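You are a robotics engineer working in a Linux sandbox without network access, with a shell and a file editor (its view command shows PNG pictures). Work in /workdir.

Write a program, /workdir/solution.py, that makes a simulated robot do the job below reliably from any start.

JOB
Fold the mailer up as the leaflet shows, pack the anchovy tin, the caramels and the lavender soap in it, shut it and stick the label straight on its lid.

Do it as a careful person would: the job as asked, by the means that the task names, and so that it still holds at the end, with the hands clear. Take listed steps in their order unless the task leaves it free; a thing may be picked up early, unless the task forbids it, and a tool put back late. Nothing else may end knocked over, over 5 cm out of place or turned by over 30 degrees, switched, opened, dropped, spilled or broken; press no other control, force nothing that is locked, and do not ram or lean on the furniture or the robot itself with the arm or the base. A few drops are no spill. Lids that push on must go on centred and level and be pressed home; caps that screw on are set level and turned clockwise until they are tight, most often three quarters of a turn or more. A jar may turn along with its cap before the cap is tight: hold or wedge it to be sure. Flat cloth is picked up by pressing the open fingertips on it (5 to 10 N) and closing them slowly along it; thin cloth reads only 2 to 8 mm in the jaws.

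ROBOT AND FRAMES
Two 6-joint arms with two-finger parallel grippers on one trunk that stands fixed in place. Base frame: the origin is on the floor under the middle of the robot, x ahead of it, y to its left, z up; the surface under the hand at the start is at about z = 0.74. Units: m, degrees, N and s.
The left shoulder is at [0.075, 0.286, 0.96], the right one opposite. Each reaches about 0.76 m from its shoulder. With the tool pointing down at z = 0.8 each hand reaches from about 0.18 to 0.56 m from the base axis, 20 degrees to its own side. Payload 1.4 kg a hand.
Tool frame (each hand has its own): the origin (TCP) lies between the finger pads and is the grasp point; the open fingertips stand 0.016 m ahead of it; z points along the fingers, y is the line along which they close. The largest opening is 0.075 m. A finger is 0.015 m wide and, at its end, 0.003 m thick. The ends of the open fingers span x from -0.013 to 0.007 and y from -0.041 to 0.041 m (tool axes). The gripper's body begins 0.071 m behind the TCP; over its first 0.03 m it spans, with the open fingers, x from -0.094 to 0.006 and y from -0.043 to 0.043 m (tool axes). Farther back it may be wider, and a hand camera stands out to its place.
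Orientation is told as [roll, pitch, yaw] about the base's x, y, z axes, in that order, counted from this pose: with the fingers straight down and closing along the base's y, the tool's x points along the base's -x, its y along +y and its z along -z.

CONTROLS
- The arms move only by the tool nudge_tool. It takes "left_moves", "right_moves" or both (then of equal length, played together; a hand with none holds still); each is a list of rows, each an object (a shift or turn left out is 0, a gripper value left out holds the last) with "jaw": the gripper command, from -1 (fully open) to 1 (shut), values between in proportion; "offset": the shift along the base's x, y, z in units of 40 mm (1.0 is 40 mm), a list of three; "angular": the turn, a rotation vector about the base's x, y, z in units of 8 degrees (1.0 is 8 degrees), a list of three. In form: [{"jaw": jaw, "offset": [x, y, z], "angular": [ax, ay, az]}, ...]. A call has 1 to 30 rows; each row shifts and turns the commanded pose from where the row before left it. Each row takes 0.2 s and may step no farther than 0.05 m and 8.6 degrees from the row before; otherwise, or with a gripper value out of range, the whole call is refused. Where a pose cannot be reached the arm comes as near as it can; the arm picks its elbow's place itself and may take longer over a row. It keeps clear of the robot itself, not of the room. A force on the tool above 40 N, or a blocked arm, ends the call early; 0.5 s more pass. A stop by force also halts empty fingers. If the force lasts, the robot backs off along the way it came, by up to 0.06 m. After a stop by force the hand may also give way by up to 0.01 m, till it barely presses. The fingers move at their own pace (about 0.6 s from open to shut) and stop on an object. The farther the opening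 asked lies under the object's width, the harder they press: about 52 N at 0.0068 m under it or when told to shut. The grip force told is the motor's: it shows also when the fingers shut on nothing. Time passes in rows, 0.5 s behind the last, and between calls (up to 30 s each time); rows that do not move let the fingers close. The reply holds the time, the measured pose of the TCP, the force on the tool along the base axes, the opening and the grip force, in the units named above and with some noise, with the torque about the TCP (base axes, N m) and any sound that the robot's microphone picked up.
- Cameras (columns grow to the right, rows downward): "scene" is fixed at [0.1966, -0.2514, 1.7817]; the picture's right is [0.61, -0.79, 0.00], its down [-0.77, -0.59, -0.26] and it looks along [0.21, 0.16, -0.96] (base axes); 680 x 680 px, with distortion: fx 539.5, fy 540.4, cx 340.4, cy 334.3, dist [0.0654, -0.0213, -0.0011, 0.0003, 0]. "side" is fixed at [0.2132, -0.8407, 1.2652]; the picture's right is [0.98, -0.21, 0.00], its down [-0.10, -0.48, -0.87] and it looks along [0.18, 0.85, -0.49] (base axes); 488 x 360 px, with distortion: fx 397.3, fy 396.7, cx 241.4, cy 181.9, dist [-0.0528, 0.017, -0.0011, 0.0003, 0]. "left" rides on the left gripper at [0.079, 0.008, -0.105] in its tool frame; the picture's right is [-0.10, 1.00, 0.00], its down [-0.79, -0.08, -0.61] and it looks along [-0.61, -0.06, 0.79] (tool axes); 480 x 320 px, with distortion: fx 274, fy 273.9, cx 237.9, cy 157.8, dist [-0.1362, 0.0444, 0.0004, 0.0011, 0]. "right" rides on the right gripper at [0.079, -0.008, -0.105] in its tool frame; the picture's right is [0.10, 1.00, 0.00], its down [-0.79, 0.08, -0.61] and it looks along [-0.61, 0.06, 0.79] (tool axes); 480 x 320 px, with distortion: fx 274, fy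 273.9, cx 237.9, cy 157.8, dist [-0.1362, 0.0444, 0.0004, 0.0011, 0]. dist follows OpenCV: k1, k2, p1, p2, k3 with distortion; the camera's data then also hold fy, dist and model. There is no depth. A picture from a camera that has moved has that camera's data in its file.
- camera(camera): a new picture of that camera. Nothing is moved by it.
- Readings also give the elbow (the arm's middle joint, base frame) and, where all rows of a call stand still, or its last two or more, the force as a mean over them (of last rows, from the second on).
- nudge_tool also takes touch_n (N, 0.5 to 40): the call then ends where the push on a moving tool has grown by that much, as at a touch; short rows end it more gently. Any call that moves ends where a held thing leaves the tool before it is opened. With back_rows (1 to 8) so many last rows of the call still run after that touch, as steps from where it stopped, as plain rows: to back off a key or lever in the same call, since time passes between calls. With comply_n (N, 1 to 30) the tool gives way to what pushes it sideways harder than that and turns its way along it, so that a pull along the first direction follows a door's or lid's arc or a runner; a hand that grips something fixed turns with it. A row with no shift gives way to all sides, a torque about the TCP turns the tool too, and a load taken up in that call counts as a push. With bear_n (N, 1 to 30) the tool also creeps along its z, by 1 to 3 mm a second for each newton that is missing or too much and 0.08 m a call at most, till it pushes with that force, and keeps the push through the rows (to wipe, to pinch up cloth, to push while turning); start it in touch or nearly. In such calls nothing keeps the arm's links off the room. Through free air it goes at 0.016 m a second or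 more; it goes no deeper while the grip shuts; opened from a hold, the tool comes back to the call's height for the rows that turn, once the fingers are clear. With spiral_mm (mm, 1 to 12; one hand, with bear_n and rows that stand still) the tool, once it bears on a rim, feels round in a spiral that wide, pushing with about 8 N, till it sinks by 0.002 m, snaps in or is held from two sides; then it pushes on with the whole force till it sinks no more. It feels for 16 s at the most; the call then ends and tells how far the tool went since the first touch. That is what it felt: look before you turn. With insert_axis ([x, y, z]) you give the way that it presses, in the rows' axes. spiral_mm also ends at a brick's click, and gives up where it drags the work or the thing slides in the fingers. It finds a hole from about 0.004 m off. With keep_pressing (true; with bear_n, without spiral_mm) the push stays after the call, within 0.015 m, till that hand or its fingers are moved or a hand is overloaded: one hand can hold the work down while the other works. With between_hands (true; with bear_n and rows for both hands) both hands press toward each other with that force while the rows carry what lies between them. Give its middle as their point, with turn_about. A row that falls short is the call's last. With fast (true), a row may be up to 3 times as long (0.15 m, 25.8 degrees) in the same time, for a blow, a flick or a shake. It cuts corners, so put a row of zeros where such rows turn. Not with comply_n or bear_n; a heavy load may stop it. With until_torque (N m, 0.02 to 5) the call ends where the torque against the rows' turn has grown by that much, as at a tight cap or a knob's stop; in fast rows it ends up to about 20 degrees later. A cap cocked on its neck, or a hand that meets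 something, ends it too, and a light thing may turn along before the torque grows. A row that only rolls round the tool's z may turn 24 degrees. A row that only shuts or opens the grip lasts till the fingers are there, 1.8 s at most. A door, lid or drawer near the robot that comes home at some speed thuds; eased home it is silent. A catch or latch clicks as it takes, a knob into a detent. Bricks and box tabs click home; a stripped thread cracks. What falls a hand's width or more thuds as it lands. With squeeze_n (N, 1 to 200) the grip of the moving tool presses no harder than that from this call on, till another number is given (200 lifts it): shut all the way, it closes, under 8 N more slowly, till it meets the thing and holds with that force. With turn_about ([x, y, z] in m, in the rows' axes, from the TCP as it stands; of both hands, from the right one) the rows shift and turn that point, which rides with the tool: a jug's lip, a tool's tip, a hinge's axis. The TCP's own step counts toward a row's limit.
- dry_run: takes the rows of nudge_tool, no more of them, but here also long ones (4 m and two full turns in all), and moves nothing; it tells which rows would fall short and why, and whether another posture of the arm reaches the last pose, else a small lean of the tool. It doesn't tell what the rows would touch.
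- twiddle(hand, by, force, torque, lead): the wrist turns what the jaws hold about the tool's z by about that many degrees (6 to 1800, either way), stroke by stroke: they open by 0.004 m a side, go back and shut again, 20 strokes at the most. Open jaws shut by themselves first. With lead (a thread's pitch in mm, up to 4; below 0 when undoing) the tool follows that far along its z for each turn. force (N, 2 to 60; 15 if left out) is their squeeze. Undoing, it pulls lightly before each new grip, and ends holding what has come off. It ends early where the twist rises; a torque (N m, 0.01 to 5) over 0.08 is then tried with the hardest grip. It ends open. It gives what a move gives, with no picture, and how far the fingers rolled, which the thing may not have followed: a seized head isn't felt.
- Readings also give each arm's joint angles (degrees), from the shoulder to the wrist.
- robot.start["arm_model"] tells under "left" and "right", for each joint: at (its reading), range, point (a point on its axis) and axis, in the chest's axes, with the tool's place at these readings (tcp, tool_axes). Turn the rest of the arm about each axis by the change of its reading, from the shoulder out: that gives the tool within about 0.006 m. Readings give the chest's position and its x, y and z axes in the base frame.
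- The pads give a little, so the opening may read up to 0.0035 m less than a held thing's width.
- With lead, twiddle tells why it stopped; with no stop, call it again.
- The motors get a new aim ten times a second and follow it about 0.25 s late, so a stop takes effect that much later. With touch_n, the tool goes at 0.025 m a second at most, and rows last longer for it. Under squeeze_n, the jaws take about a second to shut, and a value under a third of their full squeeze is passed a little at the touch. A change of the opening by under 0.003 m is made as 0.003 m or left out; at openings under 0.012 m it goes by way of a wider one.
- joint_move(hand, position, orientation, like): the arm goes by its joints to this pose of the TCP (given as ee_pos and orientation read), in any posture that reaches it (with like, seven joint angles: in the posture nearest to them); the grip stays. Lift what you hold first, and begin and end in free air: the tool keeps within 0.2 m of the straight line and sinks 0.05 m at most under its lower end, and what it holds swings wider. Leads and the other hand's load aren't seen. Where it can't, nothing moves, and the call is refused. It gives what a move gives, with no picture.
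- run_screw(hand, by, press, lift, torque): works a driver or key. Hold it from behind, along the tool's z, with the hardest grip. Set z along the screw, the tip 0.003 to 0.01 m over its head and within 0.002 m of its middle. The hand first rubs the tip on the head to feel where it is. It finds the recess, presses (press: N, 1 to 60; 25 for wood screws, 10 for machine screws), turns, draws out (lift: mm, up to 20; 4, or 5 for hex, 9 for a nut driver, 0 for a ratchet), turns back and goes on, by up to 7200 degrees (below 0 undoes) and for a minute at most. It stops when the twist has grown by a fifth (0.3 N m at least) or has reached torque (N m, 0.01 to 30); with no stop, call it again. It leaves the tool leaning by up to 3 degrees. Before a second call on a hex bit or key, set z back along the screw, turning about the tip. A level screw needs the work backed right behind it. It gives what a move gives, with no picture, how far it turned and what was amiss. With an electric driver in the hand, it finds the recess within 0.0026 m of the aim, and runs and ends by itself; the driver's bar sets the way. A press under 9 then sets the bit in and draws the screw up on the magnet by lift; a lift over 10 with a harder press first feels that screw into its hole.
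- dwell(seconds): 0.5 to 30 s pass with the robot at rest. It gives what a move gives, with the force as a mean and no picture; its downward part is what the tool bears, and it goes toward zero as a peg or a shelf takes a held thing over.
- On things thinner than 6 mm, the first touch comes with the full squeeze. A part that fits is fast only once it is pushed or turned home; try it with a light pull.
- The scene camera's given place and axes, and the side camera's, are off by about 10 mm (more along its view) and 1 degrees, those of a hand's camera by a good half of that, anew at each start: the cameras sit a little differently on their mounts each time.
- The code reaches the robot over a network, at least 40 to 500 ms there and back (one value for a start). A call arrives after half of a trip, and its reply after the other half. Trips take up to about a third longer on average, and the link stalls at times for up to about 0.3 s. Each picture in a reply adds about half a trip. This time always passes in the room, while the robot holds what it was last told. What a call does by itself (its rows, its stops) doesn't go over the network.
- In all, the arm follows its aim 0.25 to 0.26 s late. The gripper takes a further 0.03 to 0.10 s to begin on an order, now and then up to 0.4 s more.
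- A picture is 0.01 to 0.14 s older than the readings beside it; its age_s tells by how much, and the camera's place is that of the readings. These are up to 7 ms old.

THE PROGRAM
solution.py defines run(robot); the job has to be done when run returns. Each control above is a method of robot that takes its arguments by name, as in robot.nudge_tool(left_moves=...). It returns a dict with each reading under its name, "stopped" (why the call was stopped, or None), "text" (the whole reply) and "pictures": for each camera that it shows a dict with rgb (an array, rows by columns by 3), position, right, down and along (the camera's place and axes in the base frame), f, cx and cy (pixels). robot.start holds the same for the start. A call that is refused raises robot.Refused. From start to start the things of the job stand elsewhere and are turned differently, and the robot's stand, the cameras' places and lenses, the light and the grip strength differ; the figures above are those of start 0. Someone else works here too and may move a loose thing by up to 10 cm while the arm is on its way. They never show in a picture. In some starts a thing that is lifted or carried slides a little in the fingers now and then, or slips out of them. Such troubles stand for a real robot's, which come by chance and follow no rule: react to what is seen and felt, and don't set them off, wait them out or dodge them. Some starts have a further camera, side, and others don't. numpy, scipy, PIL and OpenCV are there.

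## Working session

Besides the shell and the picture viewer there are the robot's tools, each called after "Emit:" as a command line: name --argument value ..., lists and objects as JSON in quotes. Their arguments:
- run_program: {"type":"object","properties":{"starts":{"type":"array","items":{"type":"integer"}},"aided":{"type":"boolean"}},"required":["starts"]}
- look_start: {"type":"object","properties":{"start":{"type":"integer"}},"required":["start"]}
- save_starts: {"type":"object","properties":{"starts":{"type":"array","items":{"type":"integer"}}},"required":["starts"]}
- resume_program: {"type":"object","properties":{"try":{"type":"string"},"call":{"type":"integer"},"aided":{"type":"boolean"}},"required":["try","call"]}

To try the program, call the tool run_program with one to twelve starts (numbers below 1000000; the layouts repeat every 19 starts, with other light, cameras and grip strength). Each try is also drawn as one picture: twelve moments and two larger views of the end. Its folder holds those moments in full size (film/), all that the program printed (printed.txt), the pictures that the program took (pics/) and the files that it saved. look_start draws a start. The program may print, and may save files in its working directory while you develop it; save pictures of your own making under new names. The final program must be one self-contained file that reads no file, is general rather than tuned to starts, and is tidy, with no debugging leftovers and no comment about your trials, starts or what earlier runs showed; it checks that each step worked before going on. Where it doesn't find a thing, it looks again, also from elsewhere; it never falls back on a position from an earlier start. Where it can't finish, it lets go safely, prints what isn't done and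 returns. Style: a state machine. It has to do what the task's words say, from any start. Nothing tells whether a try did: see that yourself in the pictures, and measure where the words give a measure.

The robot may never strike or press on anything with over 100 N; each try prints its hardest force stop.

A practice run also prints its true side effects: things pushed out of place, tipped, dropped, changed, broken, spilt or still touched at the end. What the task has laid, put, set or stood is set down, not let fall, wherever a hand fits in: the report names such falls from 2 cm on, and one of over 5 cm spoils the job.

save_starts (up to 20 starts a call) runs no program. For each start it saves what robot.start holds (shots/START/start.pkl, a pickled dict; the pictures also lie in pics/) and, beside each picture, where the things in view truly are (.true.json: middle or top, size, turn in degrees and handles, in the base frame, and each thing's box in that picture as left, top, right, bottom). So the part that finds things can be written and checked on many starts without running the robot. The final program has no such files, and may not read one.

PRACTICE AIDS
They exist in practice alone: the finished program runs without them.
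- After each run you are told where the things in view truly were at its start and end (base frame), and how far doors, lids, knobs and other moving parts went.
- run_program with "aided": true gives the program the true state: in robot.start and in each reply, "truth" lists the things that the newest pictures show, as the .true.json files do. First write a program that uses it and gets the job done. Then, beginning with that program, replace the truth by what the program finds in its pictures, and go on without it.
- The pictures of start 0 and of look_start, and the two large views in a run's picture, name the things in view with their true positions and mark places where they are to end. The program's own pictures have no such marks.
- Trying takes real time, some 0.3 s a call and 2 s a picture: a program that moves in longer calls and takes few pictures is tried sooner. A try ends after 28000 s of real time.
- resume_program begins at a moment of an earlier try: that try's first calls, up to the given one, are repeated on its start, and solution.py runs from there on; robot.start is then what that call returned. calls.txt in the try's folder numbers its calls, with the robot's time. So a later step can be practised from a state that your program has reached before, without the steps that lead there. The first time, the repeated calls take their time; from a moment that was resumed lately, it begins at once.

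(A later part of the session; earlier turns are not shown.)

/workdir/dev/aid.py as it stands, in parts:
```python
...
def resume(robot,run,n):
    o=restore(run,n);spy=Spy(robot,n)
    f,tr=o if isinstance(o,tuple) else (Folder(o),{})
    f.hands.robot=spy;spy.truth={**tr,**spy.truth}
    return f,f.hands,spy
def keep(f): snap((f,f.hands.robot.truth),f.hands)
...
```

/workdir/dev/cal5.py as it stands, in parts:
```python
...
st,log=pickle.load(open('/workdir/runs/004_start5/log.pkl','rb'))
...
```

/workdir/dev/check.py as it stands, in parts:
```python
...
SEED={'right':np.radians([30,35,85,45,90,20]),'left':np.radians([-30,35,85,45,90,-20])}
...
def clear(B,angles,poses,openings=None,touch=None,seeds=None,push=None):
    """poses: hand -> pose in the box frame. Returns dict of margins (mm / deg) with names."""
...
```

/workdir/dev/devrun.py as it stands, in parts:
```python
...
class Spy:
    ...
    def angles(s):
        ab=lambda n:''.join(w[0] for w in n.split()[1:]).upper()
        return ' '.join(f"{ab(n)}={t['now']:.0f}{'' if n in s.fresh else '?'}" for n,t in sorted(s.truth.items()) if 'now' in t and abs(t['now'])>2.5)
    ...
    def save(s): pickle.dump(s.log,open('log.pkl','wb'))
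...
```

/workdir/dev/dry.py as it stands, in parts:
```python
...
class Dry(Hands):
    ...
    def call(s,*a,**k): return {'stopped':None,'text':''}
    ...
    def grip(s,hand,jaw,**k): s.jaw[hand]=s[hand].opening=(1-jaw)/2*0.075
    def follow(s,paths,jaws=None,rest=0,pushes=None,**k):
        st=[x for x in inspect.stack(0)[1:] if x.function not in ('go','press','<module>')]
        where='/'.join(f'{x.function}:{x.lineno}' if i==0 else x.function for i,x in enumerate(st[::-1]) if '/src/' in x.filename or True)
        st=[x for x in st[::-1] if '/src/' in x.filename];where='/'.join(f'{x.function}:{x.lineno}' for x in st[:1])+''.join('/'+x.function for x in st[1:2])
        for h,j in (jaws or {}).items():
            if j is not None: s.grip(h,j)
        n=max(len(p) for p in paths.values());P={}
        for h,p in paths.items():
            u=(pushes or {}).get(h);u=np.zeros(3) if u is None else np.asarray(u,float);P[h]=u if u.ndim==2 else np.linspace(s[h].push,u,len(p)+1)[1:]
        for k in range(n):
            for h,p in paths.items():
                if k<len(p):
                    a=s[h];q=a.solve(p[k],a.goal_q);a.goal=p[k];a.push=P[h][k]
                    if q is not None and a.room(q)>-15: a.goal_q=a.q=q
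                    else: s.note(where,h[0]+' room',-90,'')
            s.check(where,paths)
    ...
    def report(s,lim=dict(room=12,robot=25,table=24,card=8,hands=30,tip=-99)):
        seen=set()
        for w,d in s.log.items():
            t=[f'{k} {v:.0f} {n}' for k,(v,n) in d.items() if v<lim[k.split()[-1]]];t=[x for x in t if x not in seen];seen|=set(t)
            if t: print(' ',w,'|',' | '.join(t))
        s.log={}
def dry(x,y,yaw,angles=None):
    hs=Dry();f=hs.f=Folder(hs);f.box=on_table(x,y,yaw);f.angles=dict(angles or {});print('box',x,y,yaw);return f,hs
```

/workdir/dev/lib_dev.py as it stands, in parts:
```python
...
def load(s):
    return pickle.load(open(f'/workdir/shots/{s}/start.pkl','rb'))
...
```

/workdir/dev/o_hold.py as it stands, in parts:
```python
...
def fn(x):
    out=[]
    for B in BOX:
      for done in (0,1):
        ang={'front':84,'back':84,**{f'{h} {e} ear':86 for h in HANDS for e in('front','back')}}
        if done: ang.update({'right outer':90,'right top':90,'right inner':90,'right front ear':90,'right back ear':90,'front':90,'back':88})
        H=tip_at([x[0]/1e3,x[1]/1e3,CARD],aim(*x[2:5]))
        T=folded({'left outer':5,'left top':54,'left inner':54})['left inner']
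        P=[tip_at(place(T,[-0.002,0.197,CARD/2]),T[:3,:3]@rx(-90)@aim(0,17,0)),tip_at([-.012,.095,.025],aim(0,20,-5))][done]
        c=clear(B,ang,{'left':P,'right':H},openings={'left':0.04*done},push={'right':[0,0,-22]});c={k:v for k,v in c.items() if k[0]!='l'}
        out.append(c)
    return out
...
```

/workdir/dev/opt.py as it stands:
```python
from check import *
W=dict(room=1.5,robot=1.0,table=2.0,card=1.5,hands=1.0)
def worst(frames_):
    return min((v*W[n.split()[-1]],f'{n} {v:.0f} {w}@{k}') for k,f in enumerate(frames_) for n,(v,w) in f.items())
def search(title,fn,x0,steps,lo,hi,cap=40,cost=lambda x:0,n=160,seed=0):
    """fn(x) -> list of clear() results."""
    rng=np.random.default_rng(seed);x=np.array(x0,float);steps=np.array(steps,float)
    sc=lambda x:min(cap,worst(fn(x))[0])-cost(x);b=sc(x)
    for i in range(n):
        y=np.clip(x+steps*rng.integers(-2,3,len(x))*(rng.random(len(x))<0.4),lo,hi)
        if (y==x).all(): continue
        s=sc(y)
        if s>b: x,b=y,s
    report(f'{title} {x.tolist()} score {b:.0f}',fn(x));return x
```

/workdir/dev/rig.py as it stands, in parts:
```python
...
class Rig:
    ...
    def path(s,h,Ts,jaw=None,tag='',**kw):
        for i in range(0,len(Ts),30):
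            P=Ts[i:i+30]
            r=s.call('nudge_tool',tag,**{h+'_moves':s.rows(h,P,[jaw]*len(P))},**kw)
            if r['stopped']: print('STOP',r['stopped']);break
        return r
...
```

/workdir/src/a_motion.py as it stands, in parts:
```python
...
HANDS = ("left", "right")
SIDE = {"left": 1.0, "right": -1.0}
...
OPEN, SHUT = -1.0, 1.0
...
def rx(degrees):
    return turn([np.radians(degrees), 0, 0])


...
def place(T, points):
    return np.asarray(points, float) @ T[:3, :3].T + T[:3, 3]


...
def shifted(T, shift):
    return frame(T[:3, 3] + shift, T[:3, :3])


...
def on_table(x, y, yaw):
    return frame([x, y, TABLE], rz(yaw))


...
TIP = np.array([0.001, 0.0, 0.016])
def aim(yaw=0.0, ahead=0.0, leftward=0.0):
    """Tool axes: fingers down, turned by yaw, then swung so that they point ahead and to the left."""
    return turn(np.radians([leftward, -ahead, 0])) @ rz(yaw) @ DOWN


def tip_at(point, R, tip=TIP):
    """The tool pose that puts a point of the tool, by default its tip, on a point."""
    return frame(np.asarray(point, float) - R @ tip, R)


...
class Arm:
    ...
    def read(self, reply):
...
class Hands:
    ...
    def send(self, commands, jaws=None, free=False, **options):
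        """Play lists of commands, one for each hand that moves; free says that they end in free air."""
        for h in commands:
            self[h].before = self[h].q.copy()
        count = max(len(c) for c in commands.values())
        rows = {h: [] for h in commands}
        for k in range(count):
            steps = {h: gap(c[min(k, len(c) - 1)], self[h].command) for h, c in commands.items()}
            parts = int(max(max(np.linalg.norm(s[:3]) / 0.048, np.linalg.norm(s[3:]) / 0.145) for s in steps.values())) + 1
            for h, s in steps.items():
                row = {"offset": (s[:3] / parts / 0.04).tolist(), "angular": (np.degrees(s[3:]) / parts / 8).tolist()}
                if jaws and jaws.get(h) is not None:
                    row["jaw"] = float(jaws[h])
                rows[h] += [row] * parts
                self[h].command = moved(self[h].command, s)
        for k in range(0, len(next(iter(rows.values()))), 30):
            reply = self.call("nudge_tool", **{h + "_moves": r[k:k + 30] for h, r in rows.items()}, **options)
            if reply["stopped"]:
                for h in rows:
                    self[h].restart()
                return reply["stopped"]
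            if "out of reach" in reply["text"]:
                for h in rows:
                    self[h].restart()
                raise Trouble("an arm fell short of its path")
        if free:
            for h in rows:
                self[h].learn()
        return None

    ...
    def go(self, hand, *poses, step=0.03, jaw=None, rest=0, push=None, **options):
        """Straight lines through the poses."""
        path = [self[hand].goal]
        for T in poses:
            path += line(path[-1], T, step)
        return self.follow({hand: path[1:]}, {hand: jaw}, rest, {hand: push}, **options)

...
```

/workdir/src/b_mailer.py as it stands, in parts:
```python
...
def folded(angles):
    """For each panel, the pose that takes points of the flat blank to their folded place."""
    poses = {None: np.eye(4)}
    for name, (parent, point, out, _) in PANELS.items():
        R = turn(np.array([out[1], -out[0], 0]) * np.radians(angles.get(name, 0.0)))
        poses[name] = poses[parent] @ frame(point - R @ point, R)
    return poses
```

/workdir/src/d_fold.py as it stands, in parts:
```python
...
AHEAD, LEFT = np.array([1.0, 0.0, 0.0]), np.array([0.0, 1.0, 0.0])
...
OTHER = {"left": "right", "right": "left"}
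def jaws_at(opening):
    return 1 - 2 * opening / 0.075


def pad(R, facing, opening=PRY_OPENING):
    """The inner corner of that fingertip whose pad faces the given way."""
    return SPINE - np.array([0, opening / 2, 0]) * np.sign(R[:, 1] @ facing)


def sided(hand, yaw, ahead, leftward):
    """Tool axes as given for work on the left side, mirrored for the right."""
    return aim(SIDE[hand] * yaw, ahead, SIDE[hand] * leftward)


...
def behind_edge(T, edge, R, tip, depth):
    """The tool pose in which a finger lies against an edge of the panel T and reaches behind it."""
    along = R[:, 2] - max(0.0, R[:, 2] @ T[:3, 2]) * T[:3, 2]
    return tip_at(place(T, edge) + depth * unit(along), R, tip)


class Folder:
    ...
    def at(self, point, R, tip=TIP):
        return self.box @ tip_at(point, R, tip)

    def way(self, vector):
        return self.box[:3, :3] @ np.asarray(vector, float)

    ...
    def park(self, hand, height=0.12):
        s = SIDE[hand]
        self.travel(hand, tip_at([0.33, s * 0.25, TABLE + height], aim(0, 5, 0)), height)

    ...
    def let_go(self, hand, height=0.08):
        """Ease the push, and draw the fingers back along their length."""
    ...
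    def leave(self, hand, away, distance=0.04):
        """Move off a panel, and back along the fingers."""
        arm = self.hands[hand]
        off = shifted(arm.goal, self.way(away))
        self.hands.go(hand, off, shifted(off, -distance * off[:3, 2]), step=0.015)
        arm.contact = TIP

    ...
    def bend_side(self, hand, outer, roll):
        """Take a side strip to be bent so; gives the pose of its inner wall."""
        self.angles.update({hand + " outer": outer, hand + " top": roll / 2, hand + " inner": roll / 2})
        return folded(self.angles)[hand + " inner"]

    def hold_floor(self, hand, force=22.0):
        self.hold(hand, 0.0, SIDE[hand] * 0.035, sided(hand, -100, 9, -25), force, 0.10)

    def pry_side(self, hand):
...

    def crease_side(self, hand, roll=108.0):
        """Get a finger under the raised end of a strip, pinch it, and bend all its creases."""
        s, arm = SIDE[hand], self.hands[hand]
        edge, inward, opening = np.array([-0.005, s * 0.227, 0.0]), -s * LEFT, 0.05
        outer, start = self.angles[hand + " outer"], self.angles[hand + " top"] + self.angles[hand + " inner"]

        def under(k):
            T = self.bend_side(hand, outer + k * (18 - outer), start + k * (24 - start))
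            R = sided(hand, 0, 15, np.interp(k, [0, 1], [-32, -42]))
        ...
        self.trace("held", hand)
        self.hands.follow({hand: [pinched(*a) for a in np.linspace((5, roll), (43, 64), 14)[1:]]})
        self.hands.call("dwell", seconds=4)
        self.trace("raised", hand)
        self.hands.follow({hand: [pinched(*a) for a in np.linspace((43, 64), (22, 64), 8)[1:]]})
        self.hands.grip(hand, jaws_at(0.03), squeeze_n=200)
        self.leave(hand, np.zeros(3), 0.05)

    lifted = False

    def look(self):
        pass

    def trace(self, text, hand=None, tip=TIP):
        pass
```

View /workdir/runs/035_start5/pics/422_side.png

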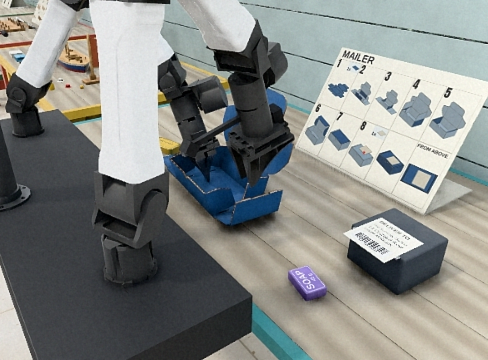

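View /workdir/pics/leaf.png

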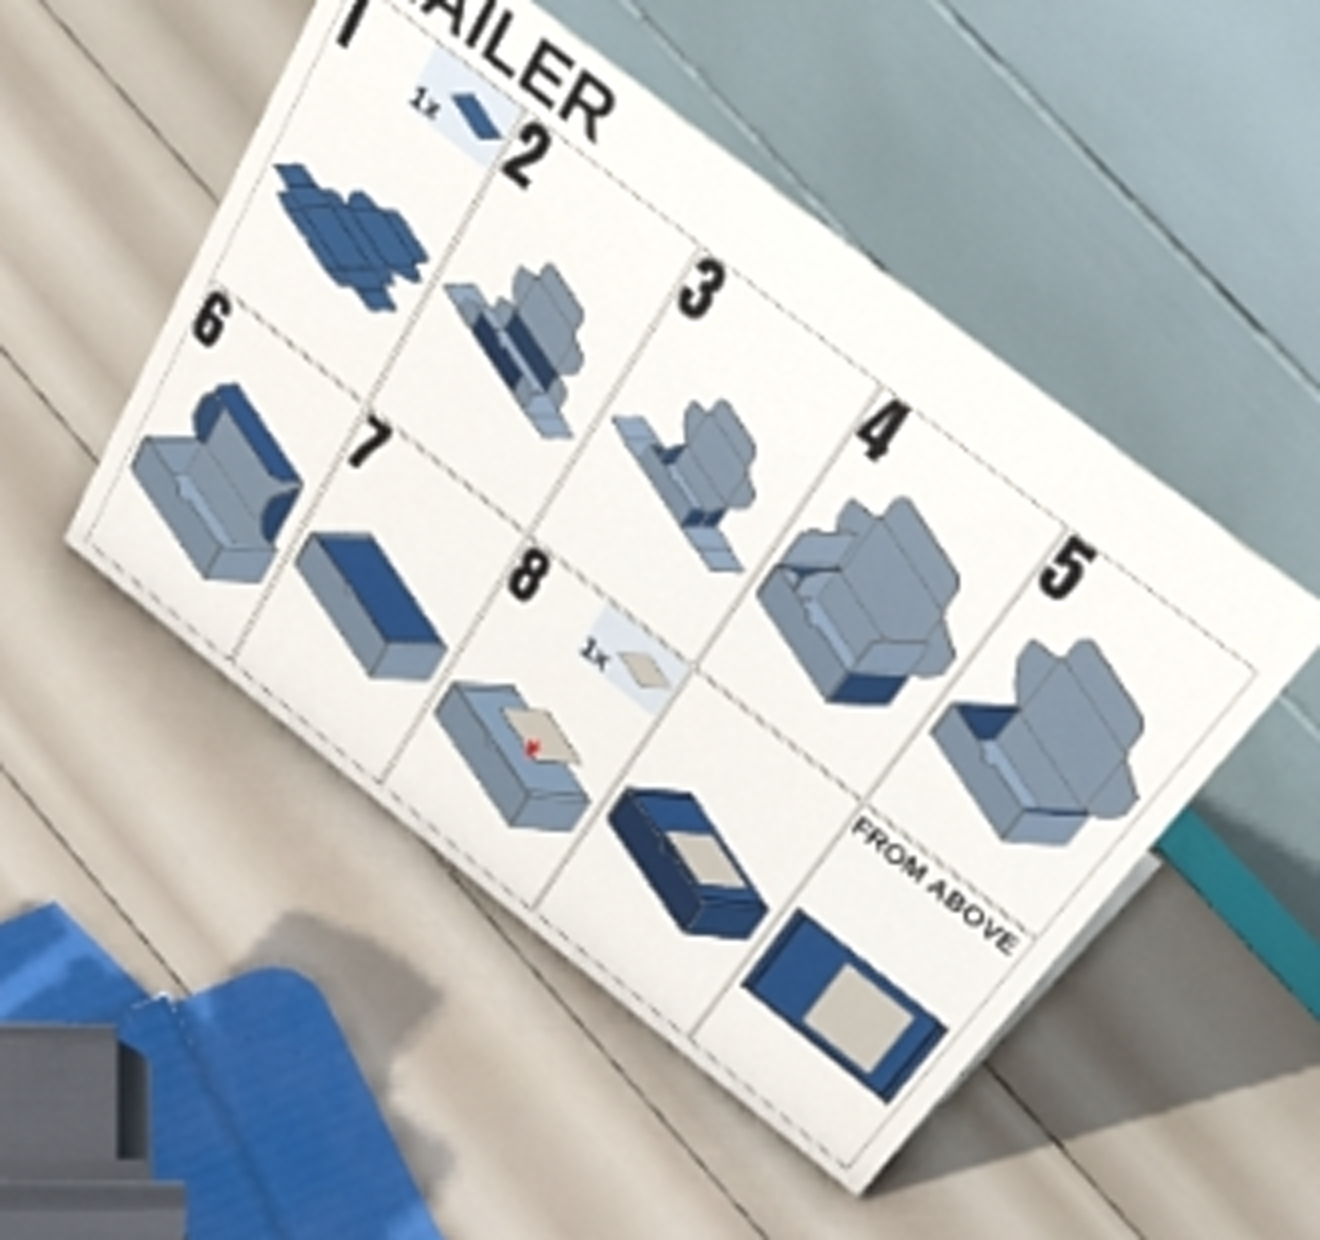

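```bash
cd /workdir; python3 -c "
import pickle
L=pickle.load(open('runs/035_start5/log.pkl','rb'))
for t in L[-2]['r']['truth']:
    if 'now' in t: print(t['name'],t['now'],t['shut_open'],t['pivot'],t.get('handles'))
print(L[-3]['r']['text'])
"; ls runs/035_start5; cat dev/vis0.py dev/cal5.py
```

```text
mailer left front ear 83.8 [90.0, 0.0] [0.324, 0.09, 0.773] [[0.371, 0.091, 0.779]]
mailer right inner wall 57.5 [90.0, 0.0] [0.365, -0.176, 0.76] [[0.363, -0.191, 0.812]]
mailer left back ear 81.2 [90.0, 0.0] [0.46, 0.077, 0.772] [[0.415, 0.088, 0.781]]
mailer front wall 74.7 [90.0, 0.0] [0.323, -0.005, 0.741] None
mailer back wall 71.8 [90.0, 0.0] [0.44, -0.017, 0.741] None
mailer left outer wall 0.0 [90.0, 0.0] [0.392, 0.087, 0.741] None
mailer right wall top 1.4 [90.0, 0.0] [0.366, -0.169, 0.758] None
mailer right front ear 84.7 [90.0, 0.0] [0.305, -0.098, 0.773] [[0.351, -0.107, 0.779]]
mailer right outer wall 15.0 [90.0, 0.0] [0.372, -0.109, 0.741] None
mailer left wall top -0.0 [90.0, 0.0] [0.398, 0.15, 0.742] None
clock: 655.9
left_ee_pos: [0.3711, 0.0323, 0.7538]
left_orientation: [12.5, -23.3, -108.7]
left_ft_force: [-0.6, 0.7, 26.3]
left_wrist_torque: [0.08, -0.01, 0.0]
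left_opening: 0.0
left_grip_force: 40.0
left_joint angles: [39.4, 35.2, 0.0, 116.3, 7.9, 73.4, -63.7]
left_elbow: [0.193, 0.191, 1.176]
right_ee_pos: [0.348, -0.1778, 0.8583]
right_orientation: [3.5, -16.1, -8.7]
right_ft_force: [-0.4, -1.1, -3.6]
right_wrist_torque: [0.03, -0.06, 0.06]
right_opening: 0.0304
right_grip_force: 0.2
right_joint angles: [21.8, 9.2, 0.0, 122.8, 32.3, 95.0, 29.3]
right_elbow: [0.118, -0.2769, 1.2211]
right joints allow a turn about the tool's z of: [90.0, -160.0]
chest position: [-0.0005, -0.0001, 0.9602]
chest axes: [[1.0, 0.0, 0.0004], [0.0, 1.0, 0.0], [-0.0004, 0.0, 1.0]]
calls.txt
ctx_350.pkl
ctx_366.pkl
film
film.png
log.pkl
pics
printed.txt
solution.py
import numpy as np, cv2
from kin import *
from scipy.ndimage import map_coordinates
def camT(cam):
    R=np.array([cam['right'],cam['down'],cam['along']],float).T
    return pose(cam['position'],Rot.from_matrix(R).as_matrix())
def lens(cam,q):
    x=q[...,0]/q[...,2];y=q[...,1]/q[...,2]
    k1,k2,p1,p2,k3=cam['dist']
    r2=x*x+y*y;g=1+k1*r2+k2*r2*r2+k3*r2**3
    xd=x*g+2*p1*x*y+p2*(r2+2*x*x);yd=y*g+p1*(r2+2*y*y)+2*p2*x*y
    return np.stack([cam['f']*xd+cam['cx'],cam['fy']*yd+cam['cy']],-1)
def projT(cam,T,P): return lens(cam,(P-T[:3,3])@T[:3,:3])
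HALF=[(0.011,-0.1208),(0.095,-0.1208),(0.095,-0.119),(0.1225,-0.1178),(0.148,-0.1035),(0.148,-0.0598),(0.1603,-0.0598),(0.1603,-0.056),(0.227,-0.053),
      (0.227,0.053),(0.1603,0.056),(0.1603,0.0598),(0.148,0.0598),(0.148,0.1035),(0.1225,0.1178),(0.098,0.119),(0.100,0.128),(0.112,0.1368),(0.14,0.1735),(0.14,0.2105),(0.0875,0.2295),(0.0875,0.237),(0.0815,0.237),(0.0815,0.274),(0.077,0.286),(0.062,0.2928),(0,0.2928)]
def outline(step=0.004):
    pts=np.array(HALF+[(-u,v) for u,v in HALF[::-1]]);P=[];N=[]
    for a,b in zip(pts[:-1],pts[1:]):
        L=np.linalg.norm(b-a)
        if L<0.02: continue
        d=(b-a)/L
        for s in np.arange(0.004,L-0.003,step):
            p=a+d*s
            if abs(p[0])>0.229 and 0.016<abs(p[1])<0.045: continue
            P.append(p);N.append([d[1],-d[0]])
    return np.array(P),np.array(N)
def edges(cam,T,rng):
    """T: camera in blank frame (z=0 table)."""
    P,N=outline();rgb=cam['rgb'].astype(np.float32)+4
    facing=((T[:2,3]-P)*N).sum(1)>0
    P3=np.c_[P,np.where(facing,0.0,0.0028)];N3=np.c_[N,0*N[:,0]]
    q=(P3-T[:3,3])@T[:3,:3]
    ok=(q[:,2]>0.03)&(np.hypot(q[:,0],q[:,1])<1.35*q[:,2])
    P3=P3[ok];N3=N3[ok]
    uv=projT(cam,T,P3);t=projT(cam,T,P3+0.001*np.cross([0,0,1],N3))-uv
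    n=np.c_[t[:,1],-t[:,0]];n/=np.linalg.norm(n,axis=1)[:,None]
    n*=np.sign(((projT(cam,T,P3+0.001*N3)-uv)*n).sum(1))[:,None]
    s=np.arange(-rng-6,rng+6.1,0.5)
    S=uv[:,None]+s[None,:,None]*n[:,None]
    prof=cv2.remap(rgb,S[...,0].astype(np.float32),S[...,1].astype(np.float32),cv2.INTER_LINEAR,borderMode=cv2.BORDER_CONSTANT,borderValue=(1,1,1))
    R=prof[...,0];blue=(prof[...,2]-R)/prof.sum(-1)
    g=(R[:,14:-10]-R[:,10:-14])
    good=(blue[:,:-24]>0.15)&(prof[:,:-24,2]>60)&(blue[:,24:]<0.1)&(R[:,24:]>70)&(R[:,24:]>1.4*R[:,:-24])
    g=np.where(good,g,0);k=g.argmax(1);i=np.arange(len(k))
    ok=(g[i,k]>8)&(k>0)&(k<g.shape[1]-1)
    k=np.clip(k,1,g.shape[1]-2);G=R[:,14:-10]-R[:,10:-14]
    a,b,c=G[i,k-1],G[i,k],G[i,k+1];off=np.clip(0.5*(a-c)/np.minimum(a-2*b+c,-1e-3),-1,1)
    d=s[12:-12][k]+0.5*off
    return P3[ok],(uv+d[:,None]*n)[ok],n[ok]
def move(T,x): return pose(T[:3,3]+x[:3],rotv(x[3:])@T[:3,:3])
def fit(cam,T,ranges=(35,30,20,12,6,3,3)):
    from scipy.optimize import least_squares
    T0=T
    for rng in ranges:
        P,uv,n=edges(cam,T,rng)
        if len(P)<20: return T,0,9
        f=lambda x:np.r_[((projT(cam,move(T,x),P)-uv)*n).sum(1),diff(move(T,x),T0)/[.01,.01,.01,.06,.06,.06]*max(rng/3,.5)]
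        r=least_squares(f,np.zeros(6),loss='cauchy',f_scale=max(rng/5,0.5),x_scale=[.01]*3+[.03]*3)
        T=move(T,r.x)
    e=r.fun[:-6]
    return T,int((abs(e)<1).sum()),np.median(abs(e))
def rect(cam,T,res=0.00025,z=0.0028,u=(-0.25,0.25),v=(-0.14,0.31)):
    V,U=np.meshgrid(np.arange(v[1],v[0],-res),np.arange(u[0],u[1],res),indexing='ij')
    q=(np.stack([U,V,U*0+z],-1)-T[:3,3])@T[:3,:3]
    uv=lens(cam,q).astype(np.float32)
    ok=(q[...,2]>0.02)&(np.hypot(q[...,0],q[...,1])<1.35*q[...,2])
    uv[~ok]=-10
    return cv2.remap(cam['rgb'],uv[...,0],uv[...,1],cv2.INTER_CUBIC),np.linalg.norm(q,axis=-1)
def blankT(m): return pose([m['centre'][0],m['centre'][1],0.74],rotv([0,0,np.radians(m['yaw'])]))
def find_tip(cam,uv0,rad=38):
    rgb=cv2.GaussianBlur(cam['rgb'].astype(np.float32),(0,0),0.7)
    k=4;x0,y0=int(uv0[0])-rad,int(uv0[1])-rad
    win=rgb[y0:y0+2*rad+30,x0:x0+2*rad].max(-1)
    win=cv2.resize(win,None,fx=k,fy=k,interpolation=cv2.INTER_LINEAR)
    dark=np.percentile(win[-20*k:],15);light=np.percentile(win[:rad*k],50)
    m=(win<(dark+light)/2).astype(np.uint8)
    m=cv2.morphologyEx(m,cv2.MORPH_OPEN,cv2.getStructuringElement(cv2.MORPH_ELLIPSE,(13,13)))
    n,lab,st,_=cv2.connectedComponentsWithStats(m)
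    if n<2: return None
    i=1+st[1:,4].argmax();ys,xs=np.nonzero(lab==i);top=ys.min()
    if top<4: return None
    band=ys<top+3*k
    return np.array([x0+(xs[band].mean()+.5)/k-.5,y0+top/k-.5])
from devrun import *
import vis0, rig
from sol import *
st,log=pickle.load(open('/workdir/runs/004_start5/log.pkl','rb'))
out=pickle.load(open('/tmp/fits.pkl','rb'))
B=vis0.blankT({'centre':[0.387,-0.059],'yaw':-102.3})
res={}
for h in HANDS:
    arm=Arm(h,st);D=[];K=rig.Kin(st['arm_model'][h])
    for L,c,T,n,e in out:
        if c!=h or L['n']==47: continue
        cam=L['r']['pictures'][c];P_,uv,n_=vis0.edges(cam,T,3)
        r=((vis0.projT(cam,T,P_)-uv)*n_).sum(1);ok=abs(r)<1.2
        arm.read(L['last']);q=arm.q;qc,_=K.ik(L['cmd'][h],q)
        D.append(dict(cam=cam,P=P_[ok],uv=uv[ok],n=n_[ok],q=q,X=inverse(arm.read_pose)@vis0.camT(cam),g=arm.weight(q),play=np.tanh((qc-q)/0.005)))
    cam=st['pictures'][h];X=D[0]['X'];tips=np.array([[0.0065,-0.039,0.016],[0.0065,0.039,0.016]])
    tuv=np.array([vis0.find_tip(cam,vis0.projT(cam,X,t)) for t in tips])
    def f(y):
        x=y*ERROR_SIZES;M=frame(x[30:33],turn(x[33:36]))
        return np.concatenate([((vis0.projT(d['cam'],inverse(B)@arm.true_pose(x,d['q'],d['g'],d['play'])@d['X']@M,d['P'])-d['uv'])*d['n']).sum(1)/5 for d in D]+[y,(vis0.projT(cam,X@M,tips)-tuv).ravel()/0.7])
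    r=least_squares(f,np.zeros(36));res[h]=r.x*ERROR_SIZES
    print(h,'rms',5*r.fun[:-40].std(),'tips',r.fun[-4:]*.7);print(r.x.reshape(6,6))
pickle.dump(res,open('cal5.pkl','wb'))
```

```bash
cd /workdir; python3 - <<'E'
import re
p='src/a_motion.py';s=open(p).read()
s=s.replace('''                    row["jaw"] = float(jaws[h])
''','''                    values = np.atleast_1d(jaws[h])
                    row["jaw"] = float(values[min(k, len(values) - 1)])
''')
open(p,'w').write(s)
p='src/d_fold.py';s=open(p).read()
a=s.index('    def crease_side(');b=s.index('    lifted = False')
s=s[:a]+'''    def crease_side(self, hand):
        """Get a finger under the raised end of a strip, pinch it, and crease its outer wall."""
        s, arm = SIDE[hand], self.hands[hand]
        edge, inward, opening = np.array([-0.005, s * 0.227, 0.0]), -s * LEFT, 0.05
        outer, start = self.angles[hand + " outer"], self.angles[hand + " top"] + self.angles[hand + " inner"]

        def under(k):
            T = self.bend_side(hand, outer + k * (18 - outer), start + k * (24 - start))
            R = sided(hand, 0, 15, np.interp(k, [0, 1], [-32, -42]))
            depth = min(0.03, (place(T, edge)[2] - 0.003) / -R[2, 2])
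            return behind_edge(T, edge, R, pad(R, inward, opening), depth), T[:3, 2], -s * T[:3, 1] * 1.0

        def pinched(outer, roll):
            T = self.bend_side(hand, outer, roll)
            R = T[:3, :3] @ rx(-s * 90) @ aim(0, 17, 0)
            return self.box @ tip_at(place(T, [-0.002, s * 0.197, CARD / 2]), R)

        first = under(0)[0]
        self.hands.go(hand, self.box @ shifted(first, -0.025 * inward + 0.002 * UP), step=0.01, jaw=jaws_at(opening), rest=1, free=True)
        arm.contact = pad(first[:3, :3], inward, opening)
        self.hands.go(hand, self.box @ first, step=0.005, push=self.way(1.5 * inward))
        self.trace("under", hand, arm.contact)
        for k in (0.33, 0.66, 1.0):
            pose, normal, push = under(k)
            self.hands.go(hand, self.box @ pose, step=0.006, push=self.way(push + 1.2 * normal))
            self.trace("lifted", hand, arm.contact)
        arm.contact = TIP
        self.hands.go(hand, pinched(25, 27), step=0.004, jaw=SHUT, squeeze_n=20, rest=4)
        self.trace(f"pinched {arm.opening}", hand)
        for stops in (np.linspace((25, 27), (55, 22), 8), np.linspace((55, 22), (86, 20), 8)):
            self.hands.follow({hand: [pinched(*a) for a in stops[1:]]}, pushes={hand: self.way(1.5 * inward)})
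            self.trace("raised", hand)
        self.hands.call("dwell", seconds=6)
        self.trace("held", hand)
        self.hands.follow({hand: [pinched(*a) for a in np.linspace((86, 20), (50, 20), 8)[1:]]})
        self.hands.grip(hand, jaws_at(0.03), squeeze_n=200)
        self.leave(hand, np.zeros(3), 0.05)

    def roll_side(self, hand):
        """One open finger turns the inner wall over while the other backs the outer wall; then they pinch both."""
        s, arm = SIDE[hand], self.hands[hand]
        # The leading and the trailing fingertip (outward and up, mm), and the push (N).
        stops = np.array([
            [178, 80, 231, 27, 0, 0], [155, 92, 208, 39, -0.5, 0.2], [120, 106, 173, 53, -1.5, 0.2],
            [86, 109, 137, 54, -2.5, -0.6], [68, 100, 118, 47, -2.5, -1.8], [59, 86, 106, 45, -2, -2.3],
            [57, 72, 101, 44, -1.5, -2.5], [59, 58, 100, 42, -1, -2.5], [66, 42, 100, 35, -0.5, -2],
            [78, 29, 100, 27, 0, -1.5], [84, 25, 101, 25, 0, -1]])

        def station(stop):
            lead, trail = np.array([[0, s * stop[0], stop[1]], [0, s * stop[2], stop[3]]]) / 1000
            tilt = np.degrees(np.arctan2(stop[1] - stop[3], stop[2] - stop[0]))
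            R = rx(-s * tilt) @ aim(0, 17, 0)
            return (self.at((lead + trail) / 2, R), jaws_at(min(0.075, np.linalg.norm(lead - trail))),
                    self.way([0, s * stop[4], stop[5]]))

        first = station(stops[0])[0]
        self.hands.go(hand, shifted(first, self.way([0, s * 0.035, 0.02])), first, jaw=OPEN, rest=1, free=True)
        for last, stop in zip(stops, stops[1:]):
            poses, jaws, pushes = zip(*[station(k) for k in np.linspace(last, stop, 5)[1:]])
            self.hands.follow({hand: poses}, {hand: jaws}, pushes={hand: pushes}, squeeze_n=25)
            self.trace(f"rolled {stop[:4]} {arm.opening}", hand)
        self.hands.go(hand, station([90, 25, 99.7, 25, 0, 0])[0], jaw=SHUT, rest=6)
        self.trace(f"pinched {arm.opening}", hand)

'''+s[b:]
open(p,'w').write(s)
p='dev/dry.py';s=open(p).read()
s=s.replace("if j is not None: s.grip(h,j)","if j is not None: s.grip(h,np.mean(j))")
open(p,'w').write(s)
E
cat > dev/t6.py <<'E'
from dry import *
for pose in ((0.381,-0.012,-6),(0.378,0,4)):
    f,hs=dry(*pose,{'front':80,'back':78,**{f'{h} {e} ear':84 for h in HANDS for e in('front','back')}})
    for h in HANDS:
        f.hold_floor(OTHER[h]);f.pry_side(h);f.bend_side(h,0,17);f.crease_side(h);f.bend_side(h,90,180);f.roll_side(h);print(h);hs.report();f.let_go(OTHER[h],.12);f.park(h);f.park(OTHER[h])
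E
cd dev; python3 t6.py
cat > ../solution.py <<'E'
import sys; sys.path.insert(0,'/workdir/dev')
from aid import *
def run(robot):
    f,hs,spy=resume(robot,35,350)
    try:
        h='right'
        f.crease_side(h);f.look();keep(f)
        f.roll_side(h);f.look();keep(f)
        hs.grip(h,jaws_at(0.025),squeeze_n=200);hs.call('dwell',seconds=2);f.look()
    except Trouble as e: print('TROUBLE',e)
    finally: spy.save()
E
```

```text
box 0.381 -0.012 -6
left
  crease_side:321 | l card 1 finger/left inner
  crease_side:324 | l card -4 finger/left inner
  crease_side:327 | l card -1 finger/left inner | hands -0 rail/j5
  crease_side:331 | hands 19 rail/j5
  roll_side:356 | l card 1 finger/left front ear | hands 17 rail/rail
  roll_side:358 | l card -5 finger/left outer | hands 19 rail/rail
right
  let_go:78 | l card -5 finger/left outer | hands 19 rail/rail
  crease_side:321 | r card 1 finger/right inner
  crease_side:324 | r card -4 finger/right inner
  crease_side:327 | r card -1 finger/right inner | hands 13 j4/j5
  roll_side:356 | r card 1 finger/right front ear | hands 17 rail/rail
  roll_side:358 | r card -5 finger/right outer
box 0.378 0 4
left
  crease_side:321 | l card 1 finger/left inner
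  crease_side:324 | l card -4 finger/left inner
  crease_side:327 | l card -1 finger/left inner | hands 7 rail/j5
  crease_side:331 | hands 27 rail/j5
  roll_side:356 | l card 1 finger/left front ear | hands 17 rail/rail
  roll_side:358 | l card -5 finger/left outer | hands 19 rail/rail
right
  let_go:78 | l card -5 finger/left outer | hands 19 rail/rail
  crease_side:321 | r card 1 finger/right inner
  crease_side:324 | r card -4 finger/right inner
  crease_side:327 | r card -1 finger/right inner | hands 17 rail/body
  roll_side:356 | r card 1 finger/right front ear | hands 17 rail/rail
  roll_side:358 | r card -5 finger/right outer
```

```bash
cd /workdir/dev; cat > o_hold.py <<'E'
from opt import *
BOX=[on_table(0.381,-0.012,-6),on_table(0.375,0.003,4)]
def fn(x):
    out=[]
    for B in BOX:
      for h in HANDS:
        s=SIDE[h];o=OTHER[h]
        base={'front':82,'back':82,**{f'{k} {e} ear':88 for k in HANDS for e in('front','back')},o+' outer':90,o+' top':90,o+' inner':90}
        H=tip_at([x[0]/1e3,-s*x[1]/1e3,CARD],sided(o,*x[2:5]))
        ang={**base,h+' outer':86,h+' top':10,h+' inner':10};T=folded(ang)[h+' inner']
        P=tip_at(place(T,[-0.002,s*0.197,CARD/2]),T[:3,:3]@rx(-s*90)@aim(0,17,0))
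        t={h:[n for n in PANELS if h in n]}
        out.append(clear(B,ang,{h:P,o:H},touch=t,push={o:[0,0,-20]},seeds=dict(SEED)))
        ang={**base,h+' outer':90,h+' top':90,h+' inner':90}
        out.append(clear(B,ang,{h:tip_at([0,s*0.092,0.025],aim(0,17,0)),o:H},touch=t,push={o:[0,0,-20]},seeds=dict(SEED)))
    return out
report('old',fn([0,35,-100,9,-25]))
search('hold',fn,[0,55,0,17,-10],[4,4,8,3,3],[-30,20,-120,-10,-40],[30,80,60,35,10],cap=40,n=120)
E
time python3 o_hold.py
```

```text
old | l card 4 rail/lid@1 | r card 4 rail/lid@7 | hands 6 rail/j5@0
hold [0.0, 47.0, -16.0, 23.0, -13.0] score 7 | l robot 11 cam@6 | l card 4 rail/lid@1 | r robot 13 cam@0 | r card 4 rail/lid@7 | hands 14 rail/j5@0
real	0m17.878s
user	0m17.498s
sys	0m0.321s
```

```bash
cd /workdir/dev; sed -i "s/h+' top':10,h+' inner':10/h+' top':4,h+' inner':4/; s/aim(0,17,0)/aim(0,21,0)/g" o_hold.py; sed -i 's/n=120)/n=150,cost=lambda x:0)/' o_hold.py; python3 - <<'E'
s=open('o_hold.py').read()
s=s.replace("    return out\n","    for c in out[1::2]+out[::2]: pass\n    return out\n")
s=s.replace("t={h:[n for n in PANELS if h in n]}","t={h:[n for n in PANELS if h in n]};base['lid']=-15")
open('o_hold.py','w').write(s)
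E
time python3 o_hold.py
```

```text
old | l card 16 finger/left top@2 | r card 16 finger/right top@4 | hands 14 rail/rail@1
hold [8.0, 43.0, -32.0, 26.0, -13.0] score 18 | l robot 20 cam@6 | l card 12 finger/left top@6 | r robot 22 cam@0 | r card 12 finger/right top@0 | hands 18 rail/rail@3
real	0m22.029s
user	0m21.837s
sys	0m0.060s
```

```bash
cd /workdir; sed -i 's/(55, 22)/(55, 16)/g; s/(86, 20)/(86, 8)/g; s/(50, 20)/(50, 16)/g; s/aim(0, 17, 0)/aim(0, 20, 0)/g' src/d_fold.py; cd dev; python3 t6.py | head -14
```

```text
box 0.381 -0.012 -6
left
  crease_side:321 | l card 1 finger/left inner
  crease_side:324 | l card -4 finger/left inner
  crease_side:327 | l card -2 finger/left inner
  crease_side:331 | l card -1 finger/left inner
  roll_side:356 | l card 0 finger/left front ear | hands 15 rail/rail
  roll_side:358 | l card -5 finger/left outer | hands 17 rail/rail
right
  let_go:78 | l card -5 finger/left outer | hands 17 rail/rail
  let_go:81 | hands 18 rail/rail
  crease_side:321 | r card 1 finger/right inner
  crease_side:324 | r card -4 finger/right inner
  crease_side:327 | r card -2 finger/right inner
```

Emit:
resume_program --try "runs/035_start5" --call 350 --aided true

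```text
start 5: the program ran to its end; ended at 676 s after 32 calls; force stops 0; side effects: gp box is still touched; gp box right side is still touched; gp box right inner is still touched; picture: runs/036_start5/film.png
truly, at the start (base frame, m): mailer middle [0.387, -0.059, 0.741], turned -102.0 degrees; anchovy tin middle [0.393, 0.273, 0.749], turned -74.0 degrees; mailer inside top [0.391, -0.06, 0.743], turned -102.0 degrees; caramels middle [0.613, 0.199, 0.749], turned 107.0 degrees; lavender soap middle [0.326, -0.37, 0.749], turned 77.0 degrees; label middle [0.448, -0.416, 0.815], turned -95.0 degrees; mailer left front ear middle [0.326, 0.078, 0.741], turned to -0.0 degrees (shut 90.0, open 0.0); mailer front wall middle [0.299, -0.04, 0.741], turned to 0.0 degrees (shut 90.0, open 0.0); mailer left outer wall middle [0.415, 0.068, 0.741], turned to -0.0 degrees (shut 90.0, open 0.0); mailer right front ear middle [0.274, -0.159, 0.741], turned to -0.0 degrees (shut 90.0, open 0.0); mailer left wall top middle [0.422, 0.102, 0.741], turned to 0.0 degrees (shut 90.0, open 0.0); mailer right outer wall middle [0.359, -0.186, 0.741], turned to -0.0 degrees (shut 90.0, open 0.0); mailer right wall top middle [0.352, -0.22, 0.741], turned to 0.0 degrees (shut 90.0, open 0.0); mailer left inner wall middle [0.429, 0.135, 0.741], turned to 0.0 degrees (shut 90.0, open 0.0); mailer right inner wall middle [0.345, -0.254, 0.741], turned to 0.0 degrees (shut 90.0, open 0.0); mailer right back ear middle [0.448, -0.197, 0.741], turned to 0.0 degrees (shut 90.0, open 0.0)
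truly, at the end (base frame, m): mailer middle [0.382, -0.011, 0.741], turned -96.0 degrees; anchovy tin middle [0.393, 0.273, 0.749], turned -74.0 degrees; mailer inside top [0.386, -0.012, 0.743], turned -96.0 degrees; caramels middle [0.61, 0.179, 0.749], turned 107.0 degrees; lavender soap middle [0.326, -0.37, 0.749], turned 77.0 degrees; label middle [0.448, -0.416, 0.815], turned -95.0 degrees; mailer right wall top middle [0.371, -0.108, 0.808], turned to 22.8 degrees (shut 90.0, open 0.0); mailer right inner wall middle [0.374, -0.086, 0.788], turned to 114.6 degrees (shut 90.0, open 0.0); mailer right outer wall middle [0.371, -0.109, 0.773], turned to 89.6 degrees (shut 90.0, open 0.0); mailer right front ear middle [0.33, -0.101, 0.778], turned to 89.4 degrees (shut 90.0, open 0.0); mailer right back ear middle [0.413, -0.11, 0.778], turned to 89.4 degrees (shut 90.0, open 0.0); mailer left front ear middle [0.35, 0.09, 0.777], turned to 83.8 degrees (shut 90.0, open 0.0); mailer left back ear middle [0.434, 0.083, 0.778], turned to 81.2 degrees (shut 90.0, open 0.0); mailer front wall middle [0.315, -0.004, 0.772], turned to 74.8 degrees (shut 90.0, open 0.0); mailer back wall middle [0.449, -0.018, 0.772], turned to 73.9 degrees (shut 90.0, open 0.0); mailer left outer wall middle [0.395, 0.118, 0.742], turned to 0.0 degrees (shut 90.0, open 0.0)
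truly, parts that move: mailer left front ear turns from 90 (shut) to 0 (open) degrees: -0 at the start, -0 to 83.8 on the way, 83.8 at the end; mailer front wall turns from 90 (shut) to 0 (open) degrees: 0 at the start, 0 to 74.8 on the way, 74.8 at the end; mailer left outer wall turns from 90 (shut) to 0 (open) degrees: -0 at the start, -0 to -0 on the way, 0 at the end; mailer right front ear turns from 90 (shut) to 0 (open) degrees: -0 at the start, -0 to 111.1 on the way, 89.4 at the end; mailer left wall top turns from 90 (shut) to 0 (open) degrees: 0 at the start, 0 to 0 on the way, -0 at the end; mailer right outer wall turns from 90 (shut) to 0 (open) degrees: -0 at the start, -0 to 95 on the way, 89.6 at the end; mailer right wall top turns from 90 (shut) to 0 (open) degrees: 0 at the start, -0.5 to 22.8 on the way, 22.8 at the end; mailer left inner wall turns from 90 (shut) to 0 (open) degrees: 0 at the start, 0 to 0 on the way, 0 at the end
85 RIW=17 ROW=45 | 381 -11 741 y-6 t0
--- snapshot at call 364
[366] rolled [155.  92. 208.  39.] 0.0746 r [   0.2 -179.9   66.5] miss [-0.2 -1.6 -1. ] felt [-0.4 -0.1 -0.1] | BW=72 FW=75 LBE=81 LFE=84 RBE=83 RFE=85 RIW=17 ROW=54 | 381 -11 741 y-6 t0
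[367] rolled [120. 106. 173.  53.] 0.0746 r [   0.6 -142.7   83.3] miss [-0.6 -3.8 -3.8] felt [-0.3  0.5 -0.9] | BW=72 FW=75 LBE=81 LFE=84 RBE=83 RFE=85 RIW=18 ROW=74 | 381 -11 741 y-6 t0
[368] rolled [ 86. 109. 137.  54.] 0.0746 r [  -1.1 -105.9   85.8] miss [ 1.1 -5.6 -4.3] felt [-0.5 -0.7  0.8] | BW=72 FW=75 LBE=81 LFE=84 RBE=89 RFE=89 RIW=21 ROW=89 RWT=4 | 381 -11 741 y-6 t0
[369] rolled [ 68. 100. 118.  47.] 0.0746 r [ -0.8 -88.3  76.2] miss [ 0.8 -4.7 -2.7] felt [-0.4  0.3 -1.5] | BW=72 FW=75 LBE=81 LFE=84 RBE=94 RFE=95 RIW=32 ROW=92 RWT=11 | 381 -11 741 y-6 t0
[370] rolled [ 59.  86. 106.  45.] 0.062 r [ -0.6 -76.4  68.7] miss [ 0.6 -6.1 -3.2] felt [-0.5 -0.8 -1.2] | BW=72 FW=75 LBE=81 LFE=84 RBE=104 RFE=106 RIW=43 ROW=94 RWT=16 | 381 -11 741 y-6 t0
[371] rolled [ 57.  72. 101.  44.] 0.0512 r [  0.3 -74.8  58.7] miss [-0.3 -4.2 -0.7] felt [-0.7 -0.7 -1. ] | BW=72 FW=74 LBE=81 LFE=84 RBE=106 RFE=111 RIW=65 ROW=95 RWT=18 | 381 -11 741 y-6 t0
[372] rolled [ 59.  58. 100.  42.] 0.0438 r [  0.9 -76.2  52.2] miss [-0.9 -3.3 -2.2] felt [-0.4  0.1 -2.5] | BW=72 FW=74 LBE=81 LFE=84 RBE=105 RFE=110 RIW=87 ROW=95 RWT=18 | 381 -11 741 y-6 t0
   [373] STOPPED stopped in row 4 (right hand): the held thing left the tool; the commanded pose is now the measured one
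[373] rolled [ 66.  42. 100.  35.] 0.0338 r [  1.7 -81.5  47. ] miss [0. 0. 0.] felt [0. 0. 0.] | BW=71 FW=74 LBE=81 LFE=84 RBE=91 RFE=91 RIW=114 ROW=90 RWT=13 | 381 -11 741 y-6 t0
[374] rolled [ 78.  29. 100.  27.] 0.0314 r [  2.5 -83.2  46. ] miss [ -2.5  -5.8 -18. ] felt [  3.2   1.7 -14.3] | BW=72 FW=74 LBE=81 LFE=84 RBE=92 RFE=92 RIW=114 ROW=91 RWT=17 | 381 -11 741 y-6 t0
[375] rolled [ 84.  25. 101.  25.] 0.0312 r [  2.8 -82.7  46.5] miss [ -2.8  -9.8 -21.5] felt [  3.4   0.5 -12.6] | BW=72 FW=74 LBE=81 LFE=84 RBE=93 RFE=93 RIW=111 ROW=91 RWT=21 | 381 -11 741 y-6 t0
[376] pinched 0.031 r [  2.9 -83.3  46.6] miss [ -2.9 -11.6 -21.6] felt [  3.8   0.6 -12.3] | BW=72 FW=74 LBE=81 LFE=84 RBE=92 RFE=92 RIW=111 ROW=91 RWT=22 | 381 -11 741 y-6 t0
[378] see  | BW=72 FW=74 LBE=81 LFE=84 RBE=91 RFE=91 RIW=112 ROW=90 RWT=22 | 381 -11 741 y-6 t0
--- snapshot at call 378
[382] see  | BW=74 FW=75 LBE=81 LFE=84 RBE=89 RFE=89 RIW=114 ROW=90 RWT=23 | 382 -11 741 y-6 t0
```

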